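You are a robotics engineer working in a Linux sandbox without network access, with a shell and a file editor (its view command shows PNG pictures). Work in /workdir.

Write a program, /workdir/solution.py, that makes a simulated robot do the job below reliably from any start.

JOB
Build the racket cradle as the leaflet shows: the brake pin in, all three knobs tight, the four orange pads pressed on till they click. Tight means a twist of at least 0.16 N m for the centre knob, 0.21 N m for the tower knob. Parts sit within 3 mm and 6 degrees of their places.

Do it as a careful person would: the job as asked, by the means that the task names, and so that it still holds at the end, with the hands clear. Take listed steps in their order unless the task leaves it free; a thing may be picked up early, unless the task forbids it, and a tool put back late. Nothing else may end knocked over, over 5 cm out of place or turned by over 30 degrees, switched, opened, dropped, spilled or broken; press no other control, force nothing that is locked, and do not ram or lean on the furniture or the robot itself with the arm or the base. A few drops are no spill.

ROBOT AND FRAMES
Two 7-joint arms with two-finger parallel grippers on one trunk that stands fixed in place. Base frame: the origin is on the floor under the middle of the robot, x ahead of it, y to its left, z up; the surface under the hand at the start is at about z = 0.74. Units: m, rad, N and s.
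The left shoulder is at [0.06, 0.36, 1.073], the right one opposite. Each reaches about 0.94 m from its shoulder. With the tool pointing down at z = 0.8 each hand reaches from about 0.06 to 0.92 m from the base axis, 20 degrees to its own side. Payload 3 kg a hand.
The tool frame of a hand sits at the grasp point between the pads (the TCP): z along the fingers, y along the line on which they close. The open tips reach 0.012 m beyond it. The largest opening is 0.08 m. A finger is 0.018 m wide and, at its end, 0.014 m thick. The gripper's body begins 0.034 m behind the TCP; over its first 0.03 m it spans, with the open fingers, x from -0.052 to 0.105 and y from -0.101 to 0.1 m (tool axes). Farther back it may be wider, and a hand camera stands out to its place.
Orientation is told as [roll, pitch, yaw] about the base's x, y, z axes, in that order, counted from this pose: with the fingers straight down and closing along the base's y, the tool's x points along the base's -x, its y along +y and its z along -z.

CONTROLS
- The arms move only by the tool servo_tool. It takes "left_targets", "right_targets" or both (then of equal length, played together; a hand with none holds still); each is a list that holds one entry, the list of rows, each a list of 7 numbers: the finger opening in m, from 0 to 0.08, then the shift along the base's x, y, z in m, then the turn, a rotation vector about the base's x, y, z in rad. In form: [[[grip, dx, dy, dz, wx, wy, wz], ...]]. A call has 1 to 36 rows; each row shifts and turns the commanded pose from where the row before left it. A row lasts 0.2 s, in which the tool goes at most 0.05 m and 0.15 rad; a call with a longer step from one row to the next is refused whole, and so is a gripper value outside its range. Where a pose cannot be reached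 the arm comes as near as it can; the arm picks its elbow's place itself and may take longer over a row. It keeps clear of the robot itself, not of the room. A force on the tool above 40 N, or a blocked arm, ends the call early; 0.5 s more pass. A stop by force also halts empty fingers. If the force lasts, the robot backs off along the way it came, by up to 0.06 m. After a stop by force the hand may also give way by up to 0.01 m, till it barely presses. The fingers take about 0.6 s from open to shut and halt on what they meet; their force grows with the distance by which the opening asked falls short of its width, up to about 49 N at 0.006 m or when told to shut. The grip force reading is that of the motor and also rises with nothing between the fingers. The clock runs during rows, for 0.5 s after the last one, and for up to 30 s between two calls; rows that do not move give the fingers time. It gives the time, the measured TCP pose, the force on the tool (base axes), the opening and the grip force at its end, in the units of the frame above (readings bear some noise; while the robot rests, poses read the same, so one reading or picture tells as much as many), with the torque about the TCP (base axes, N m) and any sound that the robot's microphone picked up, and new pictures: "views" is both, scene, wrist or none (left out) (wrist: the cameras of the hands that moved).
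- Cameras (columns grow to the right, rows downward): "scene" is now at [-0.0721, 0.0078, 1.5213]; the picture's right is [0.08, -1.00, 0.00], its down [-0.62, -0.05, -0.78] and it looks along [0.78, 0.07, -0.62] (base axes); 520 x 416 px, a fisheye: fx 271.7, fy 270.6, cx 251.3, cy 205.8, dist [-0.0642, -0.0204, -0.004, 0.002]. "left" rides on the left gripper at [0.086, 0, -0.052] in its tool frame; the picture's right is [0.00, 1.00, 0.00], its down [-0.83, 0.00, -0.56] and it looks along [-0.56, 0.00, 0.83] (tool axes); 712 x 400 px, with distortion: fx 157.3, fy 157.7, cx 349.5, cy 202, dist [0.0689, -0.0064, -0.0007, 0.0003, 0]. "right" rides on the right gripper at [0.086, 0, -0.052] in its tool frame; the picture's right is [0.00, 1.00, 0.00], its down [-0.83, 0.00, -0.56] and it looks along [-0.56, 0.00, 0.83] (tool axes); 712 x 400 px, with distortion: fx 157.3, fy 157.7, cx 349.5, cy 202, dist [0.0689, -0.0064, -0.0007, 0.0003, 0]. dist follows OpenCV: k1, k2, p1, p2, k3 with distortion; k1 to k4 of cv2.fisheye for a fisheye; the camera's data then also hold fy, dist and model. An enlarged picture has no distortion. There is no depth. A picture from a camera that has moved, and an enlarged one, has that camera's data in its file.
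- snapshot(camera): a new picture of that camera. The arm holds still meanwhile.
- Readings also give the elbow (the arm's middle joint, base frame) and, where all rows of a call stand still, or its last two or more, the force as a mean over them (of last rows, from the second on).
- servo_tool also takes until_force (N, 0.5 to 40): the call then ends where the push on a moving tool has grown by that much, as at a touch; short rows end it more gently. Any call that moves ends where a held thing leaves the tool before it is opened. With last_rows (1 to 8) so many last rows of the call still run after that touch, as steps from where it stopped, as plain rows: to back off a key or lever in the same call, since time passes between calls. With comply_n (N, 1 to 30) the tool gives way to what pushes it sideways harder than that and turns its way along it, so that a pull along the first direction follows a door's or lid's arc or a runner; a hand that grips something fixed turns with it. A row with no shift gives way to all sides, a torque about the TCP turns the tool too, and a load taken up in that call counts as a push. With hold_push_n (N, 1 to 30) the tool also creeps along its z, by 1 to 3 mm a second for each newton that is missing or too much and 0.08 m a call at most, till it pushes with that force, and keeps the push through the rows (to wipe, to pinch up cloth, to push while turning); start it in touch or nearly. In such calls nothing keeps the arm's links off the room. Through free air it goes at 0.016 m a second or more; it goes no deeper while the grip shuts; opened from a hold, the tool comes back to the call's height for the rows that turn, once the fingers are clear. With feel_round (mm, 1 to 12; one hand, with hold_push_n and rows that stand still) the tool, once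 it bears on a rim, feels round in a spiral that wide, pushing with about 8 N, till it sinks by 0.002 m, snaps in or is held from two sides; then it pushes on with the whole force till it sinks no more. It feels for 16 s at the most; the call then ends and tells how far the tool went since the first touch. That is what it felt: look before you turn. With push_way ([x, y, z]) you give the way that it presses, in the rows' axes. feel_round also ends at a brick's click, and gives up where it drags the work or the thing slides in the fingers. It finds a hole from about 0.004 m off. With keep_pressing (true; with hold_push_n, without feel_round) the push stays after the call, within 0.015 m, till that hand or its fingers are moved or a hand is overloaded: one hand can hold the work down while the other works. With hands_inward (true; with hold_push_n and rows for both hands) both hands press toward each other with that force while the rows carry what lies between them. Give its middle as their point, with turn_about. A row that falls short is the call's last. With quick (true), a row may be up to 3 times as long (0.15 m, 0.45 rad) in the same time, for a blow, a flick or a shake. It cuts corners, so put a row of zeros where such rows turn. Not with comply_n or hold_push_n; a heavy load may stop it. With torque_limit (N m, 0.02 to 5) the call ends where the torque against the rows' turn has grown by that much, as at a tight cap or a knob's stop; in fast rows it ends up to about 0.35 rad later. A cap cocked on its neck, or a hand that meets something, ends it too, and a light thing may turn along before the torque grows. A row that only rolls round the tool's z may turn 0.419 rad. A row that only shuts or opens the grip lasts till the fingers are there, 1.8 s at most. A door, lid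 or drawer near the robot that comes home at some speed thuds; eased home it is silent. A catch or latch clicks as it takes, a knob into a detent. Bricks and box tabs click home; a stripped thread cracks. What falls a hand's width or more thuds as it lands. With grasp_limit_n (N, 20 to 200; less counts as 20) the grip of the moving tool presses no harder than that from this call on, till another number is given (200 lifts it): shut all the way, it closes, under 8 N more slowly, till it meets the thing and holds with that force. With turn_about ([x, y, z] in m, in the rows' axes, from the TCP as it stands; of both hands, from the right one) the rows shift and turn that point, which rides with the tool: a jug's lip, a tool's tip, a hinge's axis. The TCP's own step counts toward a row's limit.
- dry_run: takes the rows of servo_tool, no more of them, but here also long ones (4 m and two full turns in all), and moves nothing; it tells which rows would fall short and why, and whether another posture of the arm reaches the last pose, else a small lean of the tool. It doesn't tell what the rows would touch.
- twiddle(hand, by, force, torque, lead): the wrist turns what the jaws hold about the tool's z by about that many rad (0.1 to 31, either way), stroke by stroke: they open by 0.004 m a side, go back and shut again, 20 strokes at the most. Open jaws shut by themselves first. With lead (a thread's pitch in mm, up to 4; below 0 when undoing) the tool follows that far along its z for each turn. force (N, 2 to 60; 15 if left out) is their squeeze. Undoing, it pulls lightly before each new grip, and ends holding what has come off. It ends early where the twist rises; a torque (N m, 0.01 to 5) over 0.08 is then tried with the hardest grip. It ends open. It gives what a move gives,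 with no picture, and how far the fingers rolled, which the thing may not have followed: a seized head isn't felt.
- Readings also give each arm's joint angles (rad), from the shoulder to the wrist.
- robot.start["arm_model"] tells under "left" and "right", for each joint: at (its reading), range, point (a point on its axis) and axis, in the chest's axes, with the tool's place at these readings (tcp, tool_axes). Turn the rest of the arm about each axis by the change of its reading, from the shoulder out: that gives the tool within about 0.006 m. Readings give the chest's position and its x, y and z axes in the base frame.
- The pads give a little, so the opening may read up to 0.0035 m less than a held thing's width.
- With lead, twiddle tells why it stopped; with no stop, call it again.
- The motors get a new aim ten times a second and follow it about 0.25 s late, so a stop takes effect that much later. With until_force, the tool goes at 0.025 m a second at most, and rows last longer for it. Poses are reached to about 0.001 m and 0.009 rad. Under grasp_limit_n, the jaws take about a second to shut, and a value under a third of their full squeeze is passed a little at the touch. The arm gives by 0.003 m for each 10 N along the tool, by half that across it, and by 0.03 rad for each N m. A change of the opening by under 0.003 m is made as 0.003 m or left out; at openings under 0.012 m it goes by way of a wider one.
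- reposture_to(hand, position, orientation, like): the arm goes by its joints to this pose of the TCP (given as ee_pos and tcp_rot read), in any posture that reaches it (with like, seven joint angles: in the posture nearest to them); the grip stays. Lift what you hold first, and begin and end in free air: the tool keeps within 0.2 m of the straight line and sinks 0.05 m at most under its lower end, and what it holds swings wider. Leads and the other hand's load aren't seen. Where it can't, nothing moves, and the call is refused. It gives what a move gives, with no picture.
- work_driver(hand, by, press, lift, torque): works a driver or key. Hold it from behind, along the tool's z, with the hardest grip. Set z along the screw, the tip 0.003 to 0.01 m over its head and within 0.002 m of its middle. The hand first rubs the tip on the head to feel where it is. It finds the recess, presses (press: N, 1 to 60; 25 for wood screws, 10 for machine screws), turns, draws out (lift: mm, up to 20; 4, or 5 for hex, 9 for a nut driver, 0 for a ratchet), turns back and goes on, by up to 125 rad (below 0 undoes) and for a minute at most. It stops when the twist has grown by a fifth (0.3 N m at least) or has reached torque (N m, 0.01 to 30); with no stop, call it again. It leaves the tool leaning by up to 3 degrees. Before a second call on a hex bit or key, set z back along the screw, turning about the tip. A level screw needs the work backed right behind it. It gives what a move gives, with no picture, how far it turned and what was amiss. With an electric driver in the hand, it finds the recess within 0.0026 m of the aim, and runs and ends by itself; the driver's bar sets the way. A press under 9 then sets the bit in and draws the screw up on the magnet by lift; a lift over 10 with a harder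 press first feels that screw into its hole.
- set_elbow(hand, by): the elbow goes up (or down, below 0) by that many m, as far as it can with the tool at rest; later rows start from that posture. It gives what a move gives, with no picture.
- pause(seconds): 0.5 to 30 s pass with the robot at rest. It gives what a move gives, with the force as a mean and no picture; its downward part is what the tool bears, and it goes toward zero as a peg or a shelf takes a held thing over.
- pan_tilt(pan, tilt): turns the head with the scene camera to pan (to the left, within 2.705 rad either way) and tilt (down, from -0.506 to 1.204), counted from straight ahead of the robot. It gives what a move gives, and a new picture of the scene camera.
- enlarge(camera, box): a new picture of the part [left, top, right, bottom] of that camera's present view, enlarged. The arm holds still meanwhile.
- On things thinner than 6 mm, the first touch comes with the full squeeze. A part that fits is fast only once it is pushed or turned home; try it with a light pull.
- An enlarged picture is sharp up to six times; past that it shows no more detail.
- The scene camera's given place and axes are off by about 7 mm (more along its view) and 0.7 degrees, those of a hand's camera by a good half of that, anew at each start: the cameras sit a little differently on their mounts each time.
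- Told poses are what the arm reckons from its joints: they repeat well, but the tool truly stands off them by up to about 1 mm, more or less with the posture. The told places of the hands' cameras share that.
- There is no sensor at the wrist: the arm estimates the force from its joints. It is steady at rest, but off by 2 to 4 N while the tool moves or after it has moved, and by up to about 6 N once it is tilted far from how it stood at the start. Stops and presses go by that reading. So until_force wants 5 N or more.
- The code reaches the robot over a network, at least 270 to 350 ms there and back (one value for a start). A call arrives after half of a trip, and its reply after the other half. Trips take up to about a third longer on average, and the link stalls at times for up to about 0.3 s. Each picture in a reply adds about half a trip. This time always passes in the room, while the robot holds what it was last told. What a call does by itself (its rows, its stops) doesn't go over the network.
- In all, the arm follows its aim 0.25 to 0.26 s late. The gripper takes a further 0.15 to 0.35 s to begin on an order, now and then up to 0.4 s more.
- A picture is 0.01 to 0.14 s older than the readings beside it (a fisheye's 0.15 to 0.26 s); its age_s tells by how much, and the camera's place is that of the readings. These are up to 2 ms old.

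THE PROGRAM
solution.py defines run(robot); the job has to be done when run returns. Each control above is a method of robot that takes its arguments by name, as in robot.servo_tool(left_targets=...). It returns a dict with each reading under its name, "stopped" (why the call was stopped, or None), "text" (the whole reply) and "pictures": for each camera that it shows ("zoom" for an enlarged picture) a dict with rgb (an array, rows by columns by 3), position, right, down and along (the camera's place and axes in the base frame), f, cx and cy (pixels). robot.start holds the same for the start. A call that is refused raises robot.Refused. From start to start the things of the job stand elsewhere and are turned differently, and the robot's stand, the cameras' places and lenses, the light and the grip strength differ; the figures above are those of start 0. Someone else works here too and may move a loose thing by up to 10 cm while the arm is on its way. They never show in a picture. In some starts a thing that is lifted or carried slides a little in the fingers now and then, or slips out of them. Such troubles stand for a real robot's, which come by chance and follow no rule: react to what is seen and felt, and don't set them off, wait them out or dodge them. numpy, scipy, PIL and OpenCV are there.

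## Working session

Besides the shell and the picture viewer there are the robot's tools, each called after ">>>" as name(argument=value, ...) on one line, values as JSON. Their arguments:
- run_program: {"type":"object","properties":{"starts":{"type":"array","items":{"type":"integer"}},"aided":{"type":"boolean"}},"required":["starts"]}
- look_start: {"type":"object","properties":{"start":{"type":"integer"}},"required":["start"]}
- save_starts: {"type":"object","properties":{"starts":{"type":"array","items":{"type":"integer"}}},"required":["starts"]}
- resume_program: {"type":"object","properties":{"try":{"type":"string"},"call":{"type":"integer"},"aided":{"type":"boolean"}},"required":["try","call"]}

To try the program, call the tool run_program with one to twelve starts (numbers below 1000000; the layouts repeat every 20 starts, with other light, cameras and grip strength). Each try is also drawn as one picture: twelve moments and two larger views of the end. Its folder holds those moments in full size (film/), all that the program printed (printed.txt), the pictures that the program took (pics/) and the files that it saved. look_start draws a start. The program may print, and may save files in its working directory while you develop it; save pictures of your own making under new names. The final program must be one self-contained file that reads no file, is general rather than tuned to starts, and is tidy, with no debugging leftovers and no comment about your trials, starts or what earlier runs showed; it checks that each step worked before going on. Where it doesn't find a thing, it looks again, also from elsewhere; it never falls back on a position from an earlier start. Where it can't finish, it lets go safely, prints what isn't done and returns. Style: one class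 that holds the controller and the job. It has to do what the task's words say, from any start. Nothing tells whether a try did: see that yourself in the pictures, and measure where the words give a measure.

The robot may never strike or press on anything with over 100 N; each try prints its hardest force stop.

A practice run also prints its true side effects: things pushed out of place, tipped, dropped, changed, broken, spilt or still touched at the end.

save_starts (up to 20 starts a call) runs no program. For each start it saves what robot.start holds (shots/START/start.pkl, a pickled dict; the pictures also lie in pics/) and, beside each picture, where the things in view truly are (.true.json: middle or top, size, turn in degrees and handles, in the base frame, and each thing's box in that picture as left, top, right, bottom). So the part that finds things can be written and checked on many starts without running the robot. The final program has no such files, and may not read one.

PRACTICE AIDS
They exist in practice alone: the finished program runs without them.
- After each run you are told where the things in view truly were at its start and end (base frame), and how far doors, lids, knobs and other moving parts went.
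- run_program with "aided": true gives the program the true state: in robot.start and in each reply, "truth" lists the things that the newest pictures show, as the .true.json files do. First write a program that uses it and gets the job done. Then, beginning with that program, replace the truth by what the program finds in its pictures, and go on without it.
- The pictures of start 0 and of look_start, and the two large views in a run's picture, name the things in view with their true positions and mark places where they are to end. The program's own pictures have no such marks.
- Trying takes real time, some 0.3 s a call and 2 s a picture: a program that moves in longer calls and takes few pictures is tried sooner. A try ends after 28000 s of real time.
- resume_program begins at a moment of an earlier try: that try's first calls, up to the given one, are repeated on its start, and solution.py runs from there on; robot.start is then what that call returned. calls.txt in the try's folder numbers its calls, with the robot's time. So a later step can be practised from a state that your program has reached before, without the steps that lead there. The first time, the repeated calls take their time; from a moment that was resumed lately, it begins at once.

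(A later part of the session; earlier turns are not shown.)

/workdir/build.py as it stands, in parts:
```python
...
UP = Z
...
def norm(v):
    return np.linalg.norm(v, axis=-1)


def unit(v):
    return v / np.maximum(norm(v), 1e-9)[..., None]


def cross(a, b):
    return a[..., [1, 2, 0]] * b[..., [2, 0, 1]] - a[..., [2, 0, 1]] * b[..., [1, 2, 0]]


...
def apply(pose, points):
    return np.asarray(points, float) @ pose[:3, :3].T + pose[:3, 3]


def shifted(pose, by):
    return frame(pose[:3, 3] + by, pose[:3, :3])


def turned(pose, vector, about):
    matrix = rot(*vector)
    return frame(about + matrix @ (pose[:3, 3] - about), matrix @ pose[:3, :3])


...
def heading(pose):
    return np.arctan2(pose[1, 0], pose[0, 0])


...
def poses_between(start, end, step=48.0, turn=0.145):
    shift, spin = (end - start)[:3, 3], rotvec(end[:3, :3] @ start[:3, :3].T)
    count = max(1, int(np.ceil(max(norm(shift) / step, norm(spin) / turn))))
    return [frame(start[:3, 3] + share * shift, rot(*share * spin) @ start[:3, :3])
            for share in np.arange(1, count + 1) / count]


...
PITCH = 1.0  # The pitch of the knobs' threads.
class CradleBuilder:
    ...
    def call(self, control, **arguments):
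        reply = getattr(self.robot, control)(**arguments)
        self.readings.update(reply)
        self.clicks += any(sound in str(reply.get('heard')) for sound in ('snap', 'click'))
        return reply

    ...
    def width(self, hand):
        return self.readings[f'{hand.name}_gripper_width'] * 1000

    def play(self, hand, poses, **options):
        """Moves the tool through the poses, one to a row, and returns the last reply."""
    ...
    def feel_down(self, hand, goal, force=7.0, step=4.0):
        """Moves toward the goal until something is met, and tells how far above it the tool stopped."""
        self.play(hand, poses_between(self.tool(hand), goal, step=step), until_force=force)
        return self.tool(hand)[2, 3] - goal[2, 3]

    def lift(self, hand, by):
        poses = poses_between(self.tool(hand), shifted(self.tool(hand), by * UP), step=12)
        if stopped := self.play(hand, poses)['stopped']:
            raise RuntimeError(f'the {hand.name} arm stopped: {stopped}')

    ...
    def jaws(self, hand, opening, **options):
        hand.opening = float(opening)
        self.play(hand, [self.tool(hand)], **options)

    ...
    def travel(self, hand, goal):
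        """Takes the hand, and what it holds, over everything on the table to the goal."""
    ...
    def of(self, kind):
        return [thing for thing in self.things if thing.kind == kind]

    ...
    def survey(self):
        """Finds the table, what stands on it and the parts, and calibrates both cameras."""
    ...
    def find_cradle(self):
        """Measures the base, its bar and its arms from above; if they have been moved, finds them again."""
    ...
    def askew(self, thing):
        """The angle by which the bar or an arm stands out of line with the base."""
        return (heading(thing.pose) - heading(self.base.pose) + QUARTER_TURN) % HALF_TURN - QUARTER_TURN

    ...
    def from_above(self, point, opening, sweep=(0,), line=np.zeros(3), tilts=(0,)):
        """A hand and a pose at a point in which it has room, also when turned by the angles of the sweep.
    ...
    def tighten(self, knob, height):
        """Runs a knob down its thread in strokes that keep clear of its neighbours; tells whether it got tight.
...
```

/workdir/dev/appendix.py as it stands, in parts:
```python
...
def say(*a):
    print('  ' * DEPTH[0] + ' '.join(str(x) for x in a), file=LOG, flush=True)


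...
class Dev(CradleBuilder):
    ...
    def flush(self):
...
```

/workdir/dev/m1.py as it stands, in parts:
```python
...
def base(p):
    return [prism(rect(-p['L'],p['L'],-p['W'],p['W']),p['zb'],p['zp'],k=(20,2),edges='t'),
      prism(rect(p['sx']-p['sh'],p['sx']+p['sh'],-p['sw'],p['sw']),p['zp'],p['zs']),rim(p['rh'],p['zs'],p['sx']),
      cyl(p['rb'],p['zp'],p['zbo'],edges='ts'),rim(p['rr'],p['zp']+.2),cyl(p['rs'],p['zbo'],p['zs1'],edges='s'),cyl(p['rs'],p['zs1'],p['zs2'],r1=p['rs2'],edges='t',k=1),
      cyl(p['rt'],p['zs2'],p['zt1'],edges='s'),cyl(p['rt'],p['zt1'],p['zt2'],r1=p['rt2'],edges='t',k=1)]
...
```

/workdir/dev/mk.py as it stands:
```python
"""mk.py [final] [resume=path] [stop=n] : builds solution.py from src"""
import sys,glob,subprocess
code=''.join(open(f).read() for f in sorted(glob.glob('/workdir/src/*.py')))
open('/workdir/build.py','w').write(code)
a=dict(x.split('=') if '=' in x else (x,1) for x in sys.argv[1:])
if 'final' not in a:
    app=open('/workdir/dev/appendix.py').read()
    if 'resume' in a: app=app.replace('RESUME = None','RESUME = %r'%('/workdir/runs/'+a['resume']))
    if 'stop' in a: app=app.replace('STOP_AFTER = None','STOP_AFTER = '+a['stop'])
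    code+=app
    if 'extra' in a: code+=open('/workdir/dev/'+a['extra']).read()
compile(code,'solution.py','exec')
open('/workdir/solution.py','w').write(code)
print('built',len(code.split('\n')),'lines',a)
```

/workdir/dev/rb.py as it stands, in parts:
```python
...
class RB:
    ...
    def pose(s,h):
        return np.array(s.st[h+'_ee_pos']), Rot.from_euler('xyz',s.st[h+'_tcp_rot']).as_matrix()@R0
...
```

```bash
cd /workdir; export OMP_NUM_THREADS=1 OPENBLAS_NUM_THREADS=1; sed -n 1085,1160p runs/035_start85/log.txt | cut -c1-330; sed -n 1,110p src/e_reach.py
```

```text
      #615 t1516 servo_t l 14 {'until_force': 9} (526.7 19.4 893.0 | yaw -122.4 slant 0.1) w48.2 F[-1, -2, 3] Tz0.27 q3 0.49 ey294 stopped in row 5 (left hand): TOUCH 
      #616 t1517 servo_t l 1  (526.8 19.5 893.1 | yaw -122.4 slant 0.0) w45.2 F[-1, -2, 1] Tz0.19 q3 0.48 ey294  
      #617 t1519 servo_t l 3  (527.1 19.3 917.6 | yaw -122.3 slant 0.0) w45.2 F[-1, 0, 1] Tz0.04 q3 0.51 ey297  
    < tighten False 
    > flatten tower knob(524.4 19.7 879.3 | yaw -14.7 lean 0.2) s0.85
    > find_cradle
      #618 t1520 servo_t l 1  (527.2 19.7 934.6 | yaw -122.3 slant 0.1) w45.2 F[-1, 1, 1] Tz0.09 q3 0.52 ey299  
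      #619 t1522 repostu l 0  (367.5 80.5 965.2 | yaw -105.2 slant 17.0) w45.2 F[0, 1, 1] Tz0.03 q3 -0.01 ey336  
      #621 picture 116 secure/find_cradle
      TRUE arm (350, 249, 879) y126 t0; bar (425, 144, 839) y-54 t0; support (506, 32, 889) y-55 t4; ring (426, 145, 784) y-156 t0; knob (332, 274, 882) y38 t0; block (338, 265, 826) y125 t0; block (511, 23, 826) y-54 t0; support (343, 258, 888) y122 t0; knob (518, 14, 885) y30 t0; arm (499, 40, 879) y-52 t4; pin (392, 189, 793)
      > track rec base(425.4 145.1 739.9 | yaw 128.3 lean 0.0) s0.78
      < track True base(425.9 144.9 739.9 | yaw 128.3 lean 0.0) s0.78 
      > track rec bar(424.8 145.0 788.8 | yaw 128.9 lean 0.2) s0.82
      < track True bar(425.6 144.1 788.8 | yaw 125.5 lean 0.2) s0.82 
      > track rec arm(331.9 275.3 850.3 | yaw 125.8 lean 0.5) s0.80
      < track True arm(332.1 274.9 850.3 | yaw 126.0 lean 0.6) s0.80 
      > track rec arm(518.4 14.0 851.2 | yaw -54.5 lean 0.2) s0.80
      < track True arm(519.0 14.8 851.2 | yaw -51.5 lean 0.4) s0.80 
    < find_cradle  cpu 1.5
    > height_over tower knob(518.2 13.0 879.1 | yaw -18.1 lean 0.2) s0.85
      #622 t1527 servo_t l 6  (586.7 -22.6 960.7 | yaw -89.9 slant 0.5) w45.2 F[-1, -1, 2] Tz0.16 q3 -0.04 ey235  
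      #624 picture 117 secure/height_over
      > track rec bar(425.6 144.1 788.8 | yaw 125.5 lean 0.2) s0.82
      < track True bar(425.8 144.7 788.8 | yaw 125.4 lean 0.3) s0.82 
    < height_over 1.23 tower knob(518.1 13.3 874.4 | yaw -15.5 lean 0.1) s0.85 
    > tighten tower knob(518.1 13.3 874.4 | yaw -15.5 lean 0.1) s0.85 1.23
      > from_above [518.1, 13.3, 889.2] 46.41 [0.0, -0.5, -1.0, -1.5, -2.0] [-0.8, -0.6, -0.0]
      < from_above [left, (518.1 13.3 889.2 | yaw -0.0 slant 0.0)] 
      #625 t1533 servo_t l 11  (517.3 12.7 915.4 | yaw 0.2 slant 0.2) w45.2 F[-1, -1, 1] Tz0.01 q3 -0.27 ey240  
      #626 t1534 servo_t l 4 {'until_force': 7.0} (518.3 13.5 900.8 | yaw -0.0 slant 0.2) w45.2 F[-2, 0, 1] Tz0.19 q3 -0.26 ey235  
      #627 t1536 servo_t l 5 {'until_force': 7.0} (518.2 13.3 890.0 | yaw -0.0 slant 0.2) w45.2 F[-1, 2, 2] Tz0.09 q3 -0.26 ey230  
      #628 t1545 twiddle l 0 {'by': 2.0, 'force': 25, 'torque': 0.4, 'lead': 1.0} (517.7 13.7 890.1 | yaw -114.7 slant 0.3) w46.8 F[-1, 3, 2] Tz0.25 q3 0.22 ey268  fingers rolled: 2.007 | strokes: 2
      #629 t1549 servo_t l 14 {'until_force': 9} (518.2 14.3 890.2 | yaw 0.2 slant 0.2) w46.8 F[0, 0, 0] Tz0.19 q3 -0.06 ey247  
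      #630 t1557 twiddle l 0 {'by': 2.0, 'force': 25, 'torque': 0.4, 'lead': 1.0} (518.3 13.9 889.5 | yaw -114.6 slant 0.2) w48.4 F[-1, 0, 0] Tz0.10 q3 0.35 ey279  fingers rolled: 2.007 | strokes: 2
      #631 t1561 servo_t l 14 {'until_force': 9} (518.5 13.8 889.5 | yaw 0.2 slant 0.2) w48.4 F[-1, 0, 1] Tz0.02 q3 0.04 ey254  
      #632 t1569 twiddle l 0 {'by': 2.0, 'force': 25, 'torque': 0.4, 'lead': 1.0} (518.3 13.9 889.4 | yaw -114.8 slant 0.6) w46.3 F[0, 0, 2] Tz0.12 q3 0.40 ey283  fingers rolled: 2.007 | strokes: 2
      #633 t1573 servo_t l 14 {'until_force': 9} (517.7 14.4 889.7 | yaw 0.5 slant 0.4) w46.3 F[1, 2, 0] Tz0.04 q3 0.10 ey259  
      #634 t1582 twiddle l 0 {'by': 2.0, 'force': 25, 'torque': 0.4, 'lead': 1.0} (518.9 15.0 889.1 | yaw -114.6 slant 0.3) w48.4 F[0, 0, 1] Tz0.22 q3 0.42 ey285  fingers rolled: 2.007 | strokes: 2
      #635 t1585 servo_t l 14 {'until_force': 9} (516.9 13.5 889.3 | yaw 0.7 slant 0.3) w48.4 F[-2, 1, -1] Tz0.14 q3 0.11 ey259  
      #636 t1594 twiddle l 0 {'by': 2.0, 'force': 25, 'torque': 0.4, 'lead': 1.0} (518.4 14.8 889.1 | yaw -114.4 slant 0.2) w47.2 F[0, -1, 0] Tz0.07 q3 0.43 ey286  fingers rolled: 2.007 | strokes: 2
      #637 t1598 servo_t l 14 {'until_force': 9} (518.2 14.0 889.0 | yaw 0.2 slant 0.1) w47.2 F[-1, 0, 2] Tz0.06 q3 0.12 ey260  
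      #638 t1606 twiddle l 0 {'by': 2.0, 'force': 25, 'torque': 0.4, 'lead': 1.0} (518.1 13.6 888.6 | yaw -114.5 slant 0.1) w48.4 F[-1, 0, 2] Tz0.01 q3 0.44 ey287  fingers rolled: 2.007 | strokes: 2
      #639 t1610 servo_t l 14 {'until_force': 9} (518.4 13.7 888.5 | yaw 0.2 slant 0.3) w48.4 F[-1, -1, 0] Tz0.28 q3 0.13 ey260  
      #640 t1618 twiddle l 0 {'by': 2.0, 'force': 25, 'torque': 0.4, 'lead': 1.0} (518.1 13.4 888.3 | yaw -114.6 slant 0.3) w46.1 F[-1, 0, 1] Tz0.13 q3 0.44 ey287  fingers rolled: 2.007 | strokes: 2
      #641 t1622 servo_t l 14 {'until_force': 9} (516.8 13.9 890.1 | yaw 0.5 slant 0.3) w46.1 F[1, 1, 1] Tz-0.04 q3 0.14 ey262  
      #642 t1638 twiddle l 0 {'by': 2.0, 'force': 25, 'torque': 0.4, 'lead': 1.0} (517.0 13.5 889.9 | yaw -20.2 slant 0.2) w48.5 F[1, -1, 2] Tz-0.01 q3 0.19 ey266 the twist at the wrist rose to the torque asked for fingers rolled: 0.733 | strokes: 2
      #643 t1640 servo_t l 1  (517.1 13.5 889.9 | yaw -20.2 slant 0.3) w45.5 F[0, 0, 2] Tz0.00 q3 0.19 ey266  
      #644 t1641 servo_t l 3  (517.1 13.5 914.9 | yaw -20.2 slant 0.4) w45.5 F[0, -1, 0] Tz0.03 q3 0.20 ey272  
    < tighten True 
    > flatten tower knob(518.1 13.3 874.4 | yaw -15.5 lean 0.1) s0.85
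    > find_cradle
      #645 t1642 servo_t l 1  (517.1 13.0 934.5 | yaw -20.2 slant 0.2) w45.5 F[0, -1, 1] Tz-0.07 q3 0.21 ey277  
      #646 t1644 servo_t l 3  (466.4 115.2 988.2 | yaw -20.2 slant 0.6) w45.5 F[-1, 0, 4] Tz0.08 q3 0.17 ey330  
      #648 picture 118 secure/find_cradle
      TRUE bar (425, 144, 839) y-55 t0; block (339, 266, 826) y125 t0; support (344, 258, 888) y122 t0; arm (499, 38, 879) y-52 t0; pin (393, 189, 793) y-62 t4; knob (333, 275, 882) y37 t0; knob (517, 13, 882) y-86 t0; support (506, 30, 888) y-57 t0; block (510, 22, 826) y-54 t0; arm (350, 250, 879) y125 t0
      > track rec base(425.9 144.9 739.9 | yaw 128.3 lean 0.0) s0.78
      < track True base(425.6 145.3 739.9 | yaw 128.2 lean 0.0) s0.78 
      > track rec bar(425.5 145.1 788.8 | yaw 125.3 lean 0.3) s0.82
      < track True bar(425.1 144.2 788.8 | yaw 125.2 lean 0.2) s0.82 
      > track rec arm(332.4 275.6 850.3 | yaw 125.7 lean 0.6) s0.80
      < track True arm(332.0 275.6 850.3 | yaw 125.4 lean 0.5) s0.80 
      > track rec arm(517.2 13.6 851.2 | yaw -54.8 lean 0.2) s0.80
      < track True arm(518.8 14.2 851.1 | yaw -52.4 lean 0.1) s0.80 
    > height_over tower knob(517.1 12.5 874.2 | yaw -15.6 lean 0.2) s0.85
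      #649 t1648 servo_t l 5  (629.0 -12.8 961.0 | yaw -60.3 slant 0.2) w45.5 F[-2, 0, 1] Tz0.04 q3 0.22 ey256  
      #651 picture 119 secure/height_over
      > track rec bar(425.1 144.2 788.8 | yaw 125.2 lean 0.2) s0.82
      < track True bar(424.7 144.0 788.8 | yaw 125.4 lean 0.3) s0.82 
    < height_over -1.40 tower knob(517.1 13.1 873.2 | yaw -3.5 lean 0.6) s0.85 
  < secure tower knob(517.1 13.1 873.2 | yaw -3.5 lean 0.6) s0.85 cpu 4.5
< mount  cpu 8.1
> recover
> mount pad arm(331.0 275.2 850.0 | yaw 125.6 lean 0.6) s0.80 (-66.4 -88.5 40.6 | yaw 0.0 lean 0.0)
  === STEP 12 pad resume at call 651 cpu 61
  > find_cradle
    #652 t1653 servo_t l 5  (432.2 98.2 964.6 | yaw -44.9 slant 17.2) w45.5 F[-1, -1, 1] Tz0.11 q3 0.23 ey308  
# ----------------------------------------------------------------------------- reach and clearance

CELL = 2.0
MAP_CORNER = np.array([-300.0, -900.0])
MAP_SIZE = (800, 950)
BLOCKED = 3000.0


def arm_chain(model, start):
    chest = frame(np.array(start['chest position']) * 1000, np.array(start['chest axes']).T)
    axes = unit(np.array(model['axis']) @ chest[:3, :3].T)
    skew = np.cross(np.eye(3), axes[:, None])
    tool = frame(np.array(model['tcp']) * 1000, Rotation.from_matrix(np.array(model['tool_axes']).T).as_matrix())
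    return Record(zero=np.array(model['at']), limits=np.array(model['range']), axes=axes, skew=skew,
                  square=skew @ skew, points=apply(chest, np.array(model['point']) * 1000), tool=chest @ tool)


def forward(chain, joints):
    """The tool's pose, and a point on each joint's axis with its direction."""
    angles = (joints - chain.zero)[:, None, None]
    turns = np.eye(3) + np.sin(angles) * chain.skew + (1 - np.cos(angles)) * chain.square
    matrix, shift, points, axes = np.eye(3), np.zeros(3), np.zeros((7, 3)), np.zeros((7, 3))
    for i in range(7):
        points[i], axes[i] = matrix @ chain.points[i] + shift, matrix @ chain.axes[i]
        matrix = matrix @ turns[i]
        shift = points[i] - matrix @ chain.points[i]
    return frame(shift, matrix) @ chain.tool, points, axes


def posture_of(chain, joints):
    tool, points, axes = forward(chain, joints)
    return Record(joints=joints, tool=tool, points=points, axes=axes)


def solve(chain, joints, pose, spare, free=np.ones(7)):
    """The posture that reaches a pose with the least motion of the free joints, or None if it is near a limit."""
    for _ in range(12):
        posture = posture_of(chain, joints)
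        turn = pose[:3, :3] @ posture.tool[:3, :3].T
        miss = np.r_[(pose - posture.tool)[:3, 3] / 1000, (turn - turn.T)[[2, 0, 1], [1, 2, 0]] / 2]
        if np.abs(miss).max() < 1e-3:
            room = np.ptp(chain.limits, axis=1) / 2 - np.abs(joints - chain.limits.mean(1))
            return posture if min(room.min(), joints[3] - 0.55) > spare else None
        levers = posture.tool[:3, 3] - posture.points
        slopes = np.hstack([cross(posture.axes, levers) / 1000, posture.axes]) * free[:, None]
        step = slopes @ np.linalg.solve(slopes.T @ slopes + 1e-4 * np.eye(6), miss)
        joints = joints + step / max(1, np.abs(step).max() / 0.5)
    return None


def elbow_up(chain, pose, spare=0.12):
    """The posture that reaches a pose with the elbow straight above the line from shoulder to wrist, or None."""
    way = pose[:3, 3] - 207 * pose[:3, 2] - chain.points[1]
    bearing, middle = np.arctan2(way[1], way[0]), chain.limits[6].mean()
    roll = (np.arctan2(-pose[0, 1], pose[1, 1]) - bearing) * np.sign(chain.axes[6, 2])
    roll = (roll - middle + np.pi) % (2 * np.pi) - np.pi + middle
    guess = np.array([bearing * np.sign(chain.axes[0, 2]), 0.2, 0, 2, 0, 1, roll])
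    return solve(chain, guess, pose, spare, np.arange(7) != 2)


def follow(chain, joints, poses):
    """The postures in which the arm goes through the poses by itself, or None if it can't."""
    postures = []
    for pose in poses:
        postures.append(solve(chain, postures[-1].joints if postures else joints, pose, 0.02))
        if not postures[-1]:
            return None
    return postures


def poses_between(start, end, step=48.0, turn=0.145):
    shift, spin = (end - start)[:3, 3], rotvec(end[:3, :3] @ start[:3, :3].T)
    count = max(1, int(np.ceil(max(norm(shift) / step, norm(spin) / turn))))
    return [frame(start[:3, 3] + share * shift, rot(*share * spin) @ start[:3, :3])
            for share in np.arange(1, count + 1) / count]


def raised(pose, level):
    return shifted(pose, max(0, level - pose[2, 3]) * UP)


def tool_axes(yaw, tilt=0.0):
    """The tool turned about the vertical; a positive tilt lowers its camera and lifts its fingers."""
    return rot(0, 0, yaw) @ rot(0, -tilt, 0) @ FINGERS_DOWN


def slant(tools):
    return np.arccos(np.clip(-tools[..., 2, 2], -1, 1))


def stretch(chain, tools):
    """The distance from the shoulder to the wrist."""
    to_flange = tools[..., :3, 3] - 207 * tools[..., :3, 2] - chain.points[1]
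    along = (to_flange * tools[..., :3, 2]).sum(-1)
    return np.hypot(along, np.sqrt(np.maximum(norm(to_flange) ** 2 - along ** 2, 0)) - 88)


def box_points(x, y, z, pitch=7.0):
    """Points all over the faces of a box."""
    low, high = np.transpose([x, y, z])
    ticks = [np.linspace(a, b, int(np.ceil((b - a) / pitch)) + 1) for a, b in zip(low, high)]
    points = np.stack(np.meshgrid(*ticks), -1).reshape(-1, 3)
    return points[((points == low) | (points == high)).any(1)]


PALM = np.vstack([box_points((-21, 21), (-102, 102), (-43, -36)), box_points((-31, 31), (-102, 102), (-100, -58), 11),
                  box_points((-54, -34), (-19, 19), (-84, -45), 10), box_points((30, 90), (-10, 10), (-80, -60), 10),
                  box_points((76, 108), (-14, 14), (-76, -45), 9), box_points((-45, 45), (-45, 45), (-170, -105), 22)])
FINGER = np.vstack([box_points((-9, 9), (0, 14.2), (-7, 12), 5), box_points((-10, 10), (6, 20.5), (-17, -16), 5),
                    box_points((-10.5, 10.5), (9, 26.5), (-26, -25), 6)])
```

```bash
cd /workdir; export OMP_NUM_THREADS=1 OPENBLAS_NUM_THREADS=1; sed -n 110,270p src/e_reach.py; grep -n "def nudge" -A32 src_v034/f_job.py; grep -n "def square_up" -A25 src_v034/f_job.py
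```

```text
                    box_points((-10.5, 10.5), (9, 26.5), (-26, -25), 6)])
HAND_CORNERS = np.vstack([box_points((-31, 31), (-102, 102), (-100, -36), 110),
                          box_points((80, 108), (-14, 14), (-76, -45), 40)])
BALL = 58 * np.vstack([np.c_[circle(np.cos(dip), count=count), np.full(count, -np.sin(dip))]
                       for dip, count in ((0, 24), (0.68, 20), (0.98, 14), (1.25, 8), (QUARTER_TURN, 1))])


def hand_points(*openings):
    fingers = [(FINGER + (0, opening / 2, 0)) * (1, side, 1) for opening in openings for side in (-1, 1)]
    return np.vstack([PALM] + fingers)


def link_points(posture):
    """Points on the arm's underside and flanks; the elbow is broad, and the forearm bows toward the robot's middle."""
    upper_arm, elbow, wrist, flange = posture.points[[2, 3, 5, 6]]
    inward = posture.axes[5] * posture.axes[0, 2]
    middles = [upper_arm] + [flange - back * posture.tool[:3, 2] for back in (15, 80, 135)]
    middles += [wrist + share * (elbow - wrist) + bow * inward
                for share, bow in ((0, 0), (0, 75), (0.18, 70), (0.36, 40), (0.5, 0), (0.75, 0), (1, 0))]
    middles += [elbow + side * posture.axes[3] for side in (-55, 55)]
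    return (np.array(middles)[:, None] + BALL).reshape(-1, 3)


def height_map(things):
    """The height of the highest surface over each cell of the table."""
    ground = np.full(MAP_SIZE, TABLE, np.float32)
    for thing in things:
        for solid in thing.shape.solids:
            corners = apply(thing.pose, solid.corners)
            cells = np.clip((corners[:, :2] - MAP_CORNER) / CELL, 0, np.array(MAP_SIZE) - 2)
            low, high = cells.min(0).astype(int), cells.max(0).astype(int) + 2
            mask = cv2.fillConvexPoly(np.zeros(high - low, np.uint8),
                                      cv2.convexHull(((cells - low)[:, ::-1] * 8).astype(np.int32)), 1, cv2.LINE_8, 3)
            spots = (np.argwhere(mask) + low) * CELL + MAP_CORNER - thing.pose[:2, 3]
            normals = solid.normals @ thing.pose[:3, :3].T
            roof = normals[:, 2] > 0.2
            tops = thing.pose[2, 3] + ((solid.offsets[roof] - spots @ normals[roof, :2].T) / normals[roof, 2]).min(1)
            window = ground[low[0]:high[0], low[1]:high[1]]
            window[mask > 0] = np.maximum(window[mask > 0], np.minimum(tops, corners[:, 2].max()))
    return ground


def widened(ground, margin):
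    size = 2 * round(margin / CELL) + 1
    return cv2.dilate(ground, np.ones((size, size), np.uint8))


def under(ground, points):
    cells = np.clip(np.rint((points[:, :2] - MAP_CORNER) / CELL).astype(int), 0, np.array(MAP_SIZE) - 1)
    return ground[cells[:, 0], cells[:, 1]]


def overlap(ground, points):
    """How far the points would have to rise to be clear of everything under them."""
    return float((under(ground, points) - points[:, 2]).max())


def slides_freely(thing, place, ground, turn):
    """Tells whether a thing can slide straight to a place, checked in steps of the given turn at most."""
    return all(overlap(ground, apply(pose, thing.shape.skin)) < 1
               for pose in poses_between(thing.pose, place, 10, turn))


def alike(one, other):
    """Tells whether two poses are turned much the same way, and stand about above one another."""
    return norm((one - other)[:2, 3]) < 30 and np.abs(one - other)[:3, :3].max() < 0.25


# ---------------------------------------------------------------------------------- grips and seats

# The leaflet's steps in their order: the part, the number of the step whose part carries it, and its seat on that.
STEPS = [('base', None, None), ('ring', 0, frame(40 * Z)), ('bar', 0, frame(49 * Z)), ('pin', 0, frame((55, 0, 22))),
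         ('centre knob', 0, frame(61 * Z))]
STEPS += [(kind, 2, frame(axes=rot(0, 0, yaw)) @ frame((x, 0, z)))
          for kind, x, z in (('block', 149, 12), ('arm', 160, 62), ('support', 160, 72), ('tower knob', 160, 84))
          for yaw in (0, HALF_TURN)]
STEPS += [('pad', arm, frame((-66.4, y, 40.6))) for arm in (7, 8) for y in (-88.5, 88.5)]

# Where a part can be held, best first: the point, the line on which the fingers close (None: any diameter), the width.
HOLDS = {'ring': [((0, 0, 4.5), None, 46)],
         'bar': [((0, 0, 6), Y, 45), ((-25, 0, 6), Y, 45), ((25, 0, 6), Y, 45)],
         'pin': [((0, 0, z), None, 18) for z in (49, 53, 44)] + [((0, 0, z), None, 8) for z in (24, 16)],
         'centre knob': [((0, 0, 12), None, 38)],
         'tower knob': [((0, 0, 12), None, 32)],
         'block': [((0, 0, z), axis, width) for z in (47, 25, 3) for axis, width in ((Y, 32), (X, 46))]
         + [((0, 0, 25), Z, 50)],
         'arm': [((-10, 0, 5), X, 48), ((3, 0, 5), Y, 40)],
         'support': [((-10, 0, 6), Y, 26), ((0, 0, 6), Y, 26), ((-50, 0, 42), Y, 17), ((-20.5, 0, 6), X, 69),
                     ((-20.5, 0, 12), X, 69), ((-11, 0, 6), Z, 12)],
         'pad': [((0, 0, 16), None, 24), ((0, 0, 20), None, 24)]}
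# Further holds that only serve to move a part about on the table.
SPARE_HOLDS = {'pin': [((0, 0, 28.5), Z, 57), ((0, 0, 8), None, 8)], 'pad': [((0, 0, 13.5), Z, 27)],
               'arm': [((10, 0, 4), Y, 40)] + [((-66.4, side * 88.5, 28), None, 12) for side in (-1, 1)],
               'ring': [((0, 0, 4.5), Z, 9)], 'centre knob': [((0, 0, 9), Z, 18)], 'tower knob': [((0, 0, 9), Z, 18)]}
BOSS_HOLDS = [((0, 0, 40), None, 47)]
ROD_HOLDS = [((side * 149.5, 0, 70), X, 29) for side in (-1, 1)]

# Heights above its seat: where a part meets its rod, below which it is surely on, where it stops short of the seat
# until it is screwed or pressed on; and how much sooner than that it may be let go, to slide down by itself.
FITS = {kind: Record(entry=entry, on=on, short=short, slack=slack) for kind, (entry, on, short, slack) in {
    'ring': (39, 14, 0, 3), 'bar': (30, 6, 0, 1), 'pin': (39, 19, 0, 15), 'centre knob': (18, 12, 6, 3),
    'block': (89, 25, 0, 14), 'arm': (39, 15, 0, 4), 'support': (29, 8.5, 0, 6), 'tower knob': (17, 12.5, 7, 3),
    'pad': (15.5, 8, 3, 3)}.items()}
# Where the fingertips press a part home, and how wide they stand open to straddle its rods.
PRESSES = {'ring': ((0, 0, 9), 25), 'bar': ((0, 0, 12), 25), 'pin': ((0, 0, 57), 0), 'block': ((0, 0, 50), 21),
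           'arm': ((-11, 0, 10), 22), 'support': ((-11, 0, 12), 18), 'pad': ((0, 0, 27), 0)}
# These overhang the block, and may tip forward on their rods until the tower knob clamps them.
TIPPING = ('arm', 'support')
KNOBS = ('centre knob', 'tower knob')
SOFT = ('pad',)


def is_round(kind):
    return HOLDS[kind][0][1] is None


def likenesses(kind):
    """The turns that leave a part looking the same."""
    count = 24 if is_round(kind) else 2 if kind in ('bar', 'block') else 1
    turns = [frame(axes=rot(0, 0, 2 * np.pi * i / count)) for i in range(count)]
    if kind in ('ring', 'block'):
        turns += [turned(turn, (HALF_TURN, 0, 0), SHAPES[kind].middle) for turn in turns]
    return np.array(turns)


def all_holds(kind):
    return HOLDS[kind] + SPARE_HOLDS.get(kind, [])


def grips_of(part, holds, ground):
    """The tool poses in which the hand has room to take the part from above, each with a cost."""
    own = height_map([part])
    maps = [(extra, gap, np.maximum(widened(ground, margin), widened(own, 2)), widened(ground, margin))
            for extra, gap, margin in ((0, 7, 5), (0.6, 5, 2), (1.6, 3.2, 2))]
    grips = []
    for rank, (point, axis, width) in enumerate(holds):
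        if axis is not None:
            lines = [part.pose[:3, :3] @ axis]
        elif 0.25 < lean(part.pose) < HALF_TURN - 0.25:
            lines = [unit(cross(part.pose[:3, 2], UP))]
        else:
            lines = [part.pose[:3, :3] @ rot(0, 0, np.pi * i / 12) @ X for i in range(12)]
        hands = {gap: (hand_points(min(80, width + 2 * gap)), hand_points(width)[len(PALM):]) for _, gap, *_ in maps}
        for line in [side * line for line in lines if abs(line[2]) < 0.3 for side in (-1, 1)]:
            down = downward(line)
            square = np.arctan2(cross(down, -part.pose[:3, 2]) @ line, -down @ part.pose[:3, 2])
            for tilt in (square if abs(square) < 0.8 else 0, *np.outer((-1, 1), (0.2, 0.4, 0.55, 0.7, 0.82)).ravel()):
                along = rot(*tilt * line) @ down
                tool = frame(apply(part.pose, point), np.column_stack([cross(line, along), line, along]))
                for extra, gap, with_part, without in maps:
                    opened, shut = hands[gap]
                    lack = max(overlap(with_part, apply(tool, opened)), overlap(without, apply(tool, shut)))
                    rise = max(0, 1.2 + lack)
                    if rise < 9.6 * np.cos(tilt) + 8 * abs(np.sin(tilt)):
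                        grips.append(Record(tool=shifted(tool, rise * UP), width=width, point=np.array(point, float),
                                            opening=min(80, width + 2 * gap),
                                            cost=0.25 * rank + extra + 0.04 * rise + 1.5 * abs(tilt)))
                        break
    return grips


1087:    def nudge(self, handle, angle):
1088-        """Takes hold of a knob or a pad, and gently turns what carries it by a small angle."""
1089-        pivot, corner = handle.carrier.pose[:3, 3], handle.shape.corners.max(0)
1090-        point, opening = apply(handle.pose, (0, 0, min(corner[2], 22))), 2 * corner[0] + 15
1091-        hand, tool = self.from_above(point, opening, line=unit(cross(UP, point - pivot)))
1092-        hand.opening = opening
1093-        self.travel(hand, shifted(tool, 30 * UP))
1094-        if self.feel_down(hand, tool, step=3) < 3:
1095-            self.jaws(hand, 0, grasp_limit_n=20)
1096-            goal = turned(self.tool(hand), (angle + 0.004 * np.sign(angle)) * UP, pivot)
1097-            self.play(hand, poses_between(self.tool(hand), goal, 1.5), until_force=15)
1098-            self.jaws(hand, opening, grasp_limit_n=200)
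1099-        self.lift(hand, 30)
1100-
1101-    def flatten(self, knob):
1102-        """Notes that what lies under a tightened knob lies flat."""
1103-        for thing in self.things:
1104-            if thing.kind in TIPPING and thing.carrier and norm((thing.pose - knob.pose)[:2, 3]) < 10:
1105-                thing.pose = thing.carrier.pose @ thing.seat
1106-
1107-    def recover(self):
1108-        """Puts what a hand still holds back where it was taken, or else on a free spot."""
1109-        for hand in self.hands:
1110-            part = hand.held
1111-            if not part:
1112-                continue
1113-            ground = self.ground(2)
1114-            places = [hand.source] + [place for pose in (hand.source, self.tool(hand) @ hand.grasp)
1115-                                      for place in self.free_places(part, pose[:3, :3])]
1116-            for place in places:
1117-                tool = shifted(place @ inverse(hand.grasp), 6 * UP)
1118-                if (hand.held and apply(place, part.shape.corners)[:, 2].min() < TABLE + 16
1119-                        and overlap(ground, apply(tool, self.outline_points(hand))) < 0 and self.reaches(hand, tool, ground)):
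1077:    def square_up(self):
1078-        """Turns the bar and the arms back in line with the base where they have crept round in their play."""
1079-        self.find_cradle(self.busy)
1080-        for thing in 3 * (self.of('bar') + self.of('arm')):
1081-            if (0.008 if thing.kind == 'bar' else 0.013) < abs(self.askew(thing)) < 0.1:
1082-                handles = [part for part in self.things if part.carrier is thing and part.kind in REACH]
1083-                handle = min(handles, key=lambda part: norm((centre(part) - (480, 0, 0))[:2]))
1084-                self.attempt(self.nudge, handle, -self.askew(thing))
1085-                self.find_cradle(self.busy)
1086-
1087-    def nudge(self, handle, angle):
1088-        """Takes hold of a knob or a pad, and gently turns what carries it by a small angle."""
1089-        pivot, corner = handle.carrier.pose[:3, 3], handle.shape.corners.max(0)
1090-        point, opening = apply(handle.pose, (0, 0, min(corner[2], 22))), 2 * corner[0] + 15
1091-        hand, tool = self.from_above(point, opening, line=unit(cross(UP, point - pivot)))
1092-        hand.opening = opening
1093-        self.travel(hand, shifted(tool, 30 * UP))
1094-        if self.feel_down(hand, tool, step=3) < 3:
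1095-            self.jaws(hand, 0, grasp_limit_n=20)
1096-            goal = turned(self.tool(hand), (angle + 0.004 * np.sign(angle)) * UP, pivot)
1097-            self.play(hand, poses_between(self.tool(hand), goal, 1.5), until_force=15)
1098-            self.jaws(hand, opening, grasp_limit_n=200)
1099-        self.lift(hand, 30)
1100-
1101-    def flatten(self, knob):
1102-        """Notes that what lies under a tightened knob lies flat."""
```

```bash
cd /workdir; export OMP_NUM_THREADS=1 OPENBLAS_NUM_THREADS=1; cat > dev/x_arm.py <<'EOF'


def report(self, tag):
    self.find_cradle()
    bar, = self.of('bar')
    arms = self.cradle[7:9]
    T = self.last_truth or []
    tr = ' '.join('%s:%d' % (t['name'].split()[-1], t['yaw']) for t in T if t['name'].split()[-1] in ('base', 'bar', 'arm', 'support'))
    line = '%s | base %.1f %.1f %.2f bar %.2f arms-bar %s | %s' % (tag, *self.base.pose[:2, 3], np.degrees(heading(self.base.pose)), np.degrees(self.askew(bar)),
           ['%.2f' % np.degrees(self.askew(a) - self.askew(bar)) for a in arms], tr)
    say('REPORT', line); print(line)


_pic = Dev.picture
def picture(self, *a, **k):
    v = _pic(self, *a, **k)
    self.last_truth = v.truth
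    return v
Dev.picture = picture


def nudge(self, arm, angle, force):
    pivot = arm.pose[:3, 3]
    point = min([apply(arm.pose, (-66.4, y, 30)) for y in (-88.5, 88.5)], key=lambda p: norm((p - (480, 0, 0))[:2]))
    hand, tool = self.from_above(point, 28, line=unit(cross(UP, point - pivot)))
    hand.opening = 28
    self.travel(hand, shifted(tool, 40 * UP))
    if self.feel_down(hand, tool, step=3) < 3:
        self.jaws(hand, 0, grasp_limit_n=20)
        a = self.tool(hand); f0 = np.array(self.call('pause', seconds=0.5)[hand.name + '_force'])
        goal = turned(a, angle * UP, pivot)
        self.play(hand, poses_between(a, goal, 1.0), until_force=force)
        f1 = np.array(self.call('pause', seconds=0.5)[hand.name + '_force'])
        print('  nudge asked %.1f mm went %.1f F %s' % (norm((goal - a)[:3, 3]), norm((self.tool(hand) - a)[:3, 3]), (f1 - f0).round(1)))
        self.jaws(hand, 28, grasp_limit_n=200)
    self.lift(hand, 40)


def loosen(self, knob, by):
    opening, point = 47, apply(knob.carrier.pose @ knob.seat, (0, 0, 16))
    hand, tool = self.from_above(point, opening, (0, by), knob.carrier.pose[:3, 1])
    hand.opening = opening
    self.travel(hand, shifted(tool, 25 * UP))
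    self.feel_down(hand, tool, step=2.5)
    r = self.call('twiddle', hand=hand.name, by=-by, force=40, torque=0.6, lead=-PITCH)
    print('  loosen', by, [l for l in r['text'].split('\n') if 'rolled' in l or 'twist' in l], r['stopped'], 'w %.1f' % self.width(hand))
    self.jaws(hand, opening)
    self.lift(hand, 25)


def run(robot):
    d = Dev(robot)
    d.survey()
    for h in d.hands: h.barred = []
    report(d, 'start')
    bar, = d.of('bar')
    arms, knobs = d.cradle[7:9], d.cradle[11:13]
    off = lambda i: d.askew(arms[i]) - d.askew(bar)
    i = int(np.argmax([abs(off(0)), abs(off(1))]))
    nudge(d, arms[i], -1.5 * off(i), 13); report(d, 'pushed tight')
    for by in (0.15, 0.15, 0.2):
        loosen(d, knobs[i], by); report(d, 'loosened')
        nudge(d, arms[i], -off(i), 13); report(d, 'pushed')
    print('  tight', d.tighten(knobs[i], 0)); report(d, 'retightened')
    for k in (i, 1 - i, i, 1 - i):
        loosen(d, knobs[k], 0.5); report(d, 'loosened %d' % k)
        nudge(d, arms[k], -off(k), 13); report(d, 'pushed')
        print('  tight', d.tighten(knobs[k], 0)); report(d, 'retightened')
    d.flush()
EOF
python dev/mk.py extra=x_arm.py
```

```text
built 2579 lines {'extra': 'x_arm.py'}
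```

>>> resume_program(try="035_start85", call=651, aided=true)

```text
start 85: the program ran to its end; ended at 2125 s after 233 calls; force stops 0; side effects: none; picture: runs/039_start85/film.png
truly, at the start (base frame, m): cradle base middle [0.426, 0.144, 0.78], turned 128.0 degrees; thrust ring middle [0.583, -0.217, 0.752], turned -159.0 degrees; turntable bar middle [0.639, 0.141, 0.79], turned -96.0 degrees; brake pin middle [0.418, -0.158, 0.757], turned -69.0 degrees; tower block middle [0.53, -0.149, 0.773], turned -90.0 degrees; shoulder arm middle [0.61, 0.49, 0.776], turned 176.0 degrees; head support middle [0.393, 0.523, 0.775], turned -95.0 degrees; tower block middle [0.548, -0.305, 0.773], turned 32.0 degrees; shoulder arm middle [0.486, 0.568, 0.776], turned -12.0 degrees; head support middle [0.471, 0.392, 0.775], turned 60.0 degrees; centre knob middle [0.602, -0.14, 0.757], turned 90.0 degrees; tower knob middle [0.364, -0.273, 0.757], turned -29.0 degrees; shoulder pad middle [0.364, -0.115, 0.761], turned -79.0 degrees; shoulder pad middle [0.478, -0.251, 0.761], turned 0.0 degrees; tower knob middle [0.418, -0.257, 0.757], turned 0.0 degrees; shoulder pad middle [0.49, -0.207, 0.761], turned 175.0 degrees
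truly, at the end (base frame, m): cradle base middle [0.425, 0.145, 0.78], turned 128.0 degrees; thrust ring middle [0.426, 0.145, 0.784], turned -158.0 degrees; turntable bar middle [0.425, 0.144, 0.839], turned -54.0 degrees; brake pin middle [0.392, 0.189, 0.793], turned -62.0 degrees; tower block middle [0.511, 0.023, 0.826], turned -54.0 degrees; shoulder arm middle [0.349, 0.249, 0.879], turned 126.0 degrees; head support middle [0.343, 0.258, 0.888], turned 122.0 degrees; tower block middle [0.338, 0.265, 0.826], turned 126.0 degrees; shoulder arm middle [0.5, 0.039, 0.879], turned -53.0 degrees; head support middle [0.507, 0.031, 0.888], turned -58.0 degrees; centre knob middle [0.425, 0.145, 0.81], turned 65.0 degrees; tower knob middle [0.518, 0.014, 0.882], turned -81.0 degrees; shoulder pad middle [0.364, -0.115, 0.761], turned -79.0 degrees; shoulder pad middle [0.478, -0.251, 0.761], turned 0.0 degrees; tower knob middle [0.332, 0.274, 0.882], turned 37.0 degrees; shoulder pad middle [0.49, -0.207, 0.761], turned 175.0 degrees
.209'] None w 47.1
loosened | base 425.7 144.8 128.28 bar -2.64 arms-bar ['0.28', '1.86'] | base:128 bar:-54 arm:126 support:122 arm:-52 support:-57
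  nudge asked 3.6 mm went 1.2 F [-3.  -3.8  3.4]
pushed | base 426.0 144.9 128.23 bar -2.80 arms-bar ['0.21', '2.02'] | base:128 bar:-55 arm:126 support:122 arm:-53 support:-58
  tight True
retightened | base 425.8 144.8 128.29 bar -2.80 arms-bar ['0.13', '1.80'] | base:128 bar:-55 arm:125 support:122 arm:-53 support:-58
  loosen 0.5 ['fingers rolled: -0.506'] None w 45.1
loosened 1 | base 425.5 145.0 128.30 bar -2.45 arms-bar ['0.48', '1.63'] | base:128 bar:-54 arm:126 support:123 arm:-52 support:-57
  nudge asked 3.1 mm went 1.4 F [ 1.4 -5.5  0.8]
pushed | base 425.8 144.9 128.22 bar -2.63 arms-bar ['0.37', '1.86'] | base:128 bar:-54 arm:126 support:122 arm:-53 support:-58
  tight True
retightened | base 425.7 145.2 128.19 bar -2.96 arms-bar ['0.33', '1.67'] | base:128 bar:-55 arm:125 support:122 arm:-53 support:-58
  loosen 0.5 ['fingers rolled: -0.506'] None w 47.8
loosened 0 | base 425.3 145.1 128.18 bar -2.62 arms-bar ['0.28', '1.77'] | base:128 bar:-54 arm:126 support:122 arm:-53 support:-58
  nudge asked 0.5 mm went 0.5 F [ 2.3  0.6 -0.2]
pushed | base 425.6 145.4 128.16 bar -2.48 arms-bar ['0.14', '1.50'] | base:128 bar:-54 arm:126 support:122 arm:-53 support:-58
  tight True
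retightened | base 425.1 145.1 128.13 bar -2.33 arms-bar ['0.07', '1.79'] | base:128 bar:-54 arm:126 support:122 arm:-52 support:-57
  loosen 0.5 ['fingers rolled: -0.506'] None w 45.1
loosened 1 | base 425.4 145.2 128.19 bar -2.17 arms-bar ['0.06', '1.80'] | base:128 bar:-54 arm:126 support:123 arm:-52 support:-57
  nudge asked 3.5 mm went 1.2 F [-1.2 -6.   2.1]
pushed | base 425.7 145.1 128.23 bar -2.22 arms-bar ['0.10', '1.56'] | base:128 bar:-54 arm:126 support:123 arm:-53 support:-58
  tight True
retightened | base 425.5 145.4 128.18 bar -2.72 arms-bar ['0.09', '1.57'] | base:128 bar:-55 arm:125 support:122 arm:-53 support:-58
  loosen 0.5 ['fingers rolled: -0.506'] None w 47.5
loosened 0 | base 425.1 145.4 128.13 bar -2.10 arms-bar ['0.11', '1.58'] | base:128 bar:-54 arm:126 support:123 arm:-52 support:-57
  nudge asked 0.2 mm went 0.1 F [-0.1  0.  -0.1]
pushed | base 425.1 144.8 128.17 bar -2.13 arms-bar ['0.19', '1.51'] | base:128 bar:-54 arm:126 support:123 arm:-52 support:-58
  tight True
retightened | base 425.2 145.6 128.21 bar -2.49 arms-bar ['0.31', '1.52'] | base:128 bar:-54 arm:126 support:122 arm:-53 support:-58
```

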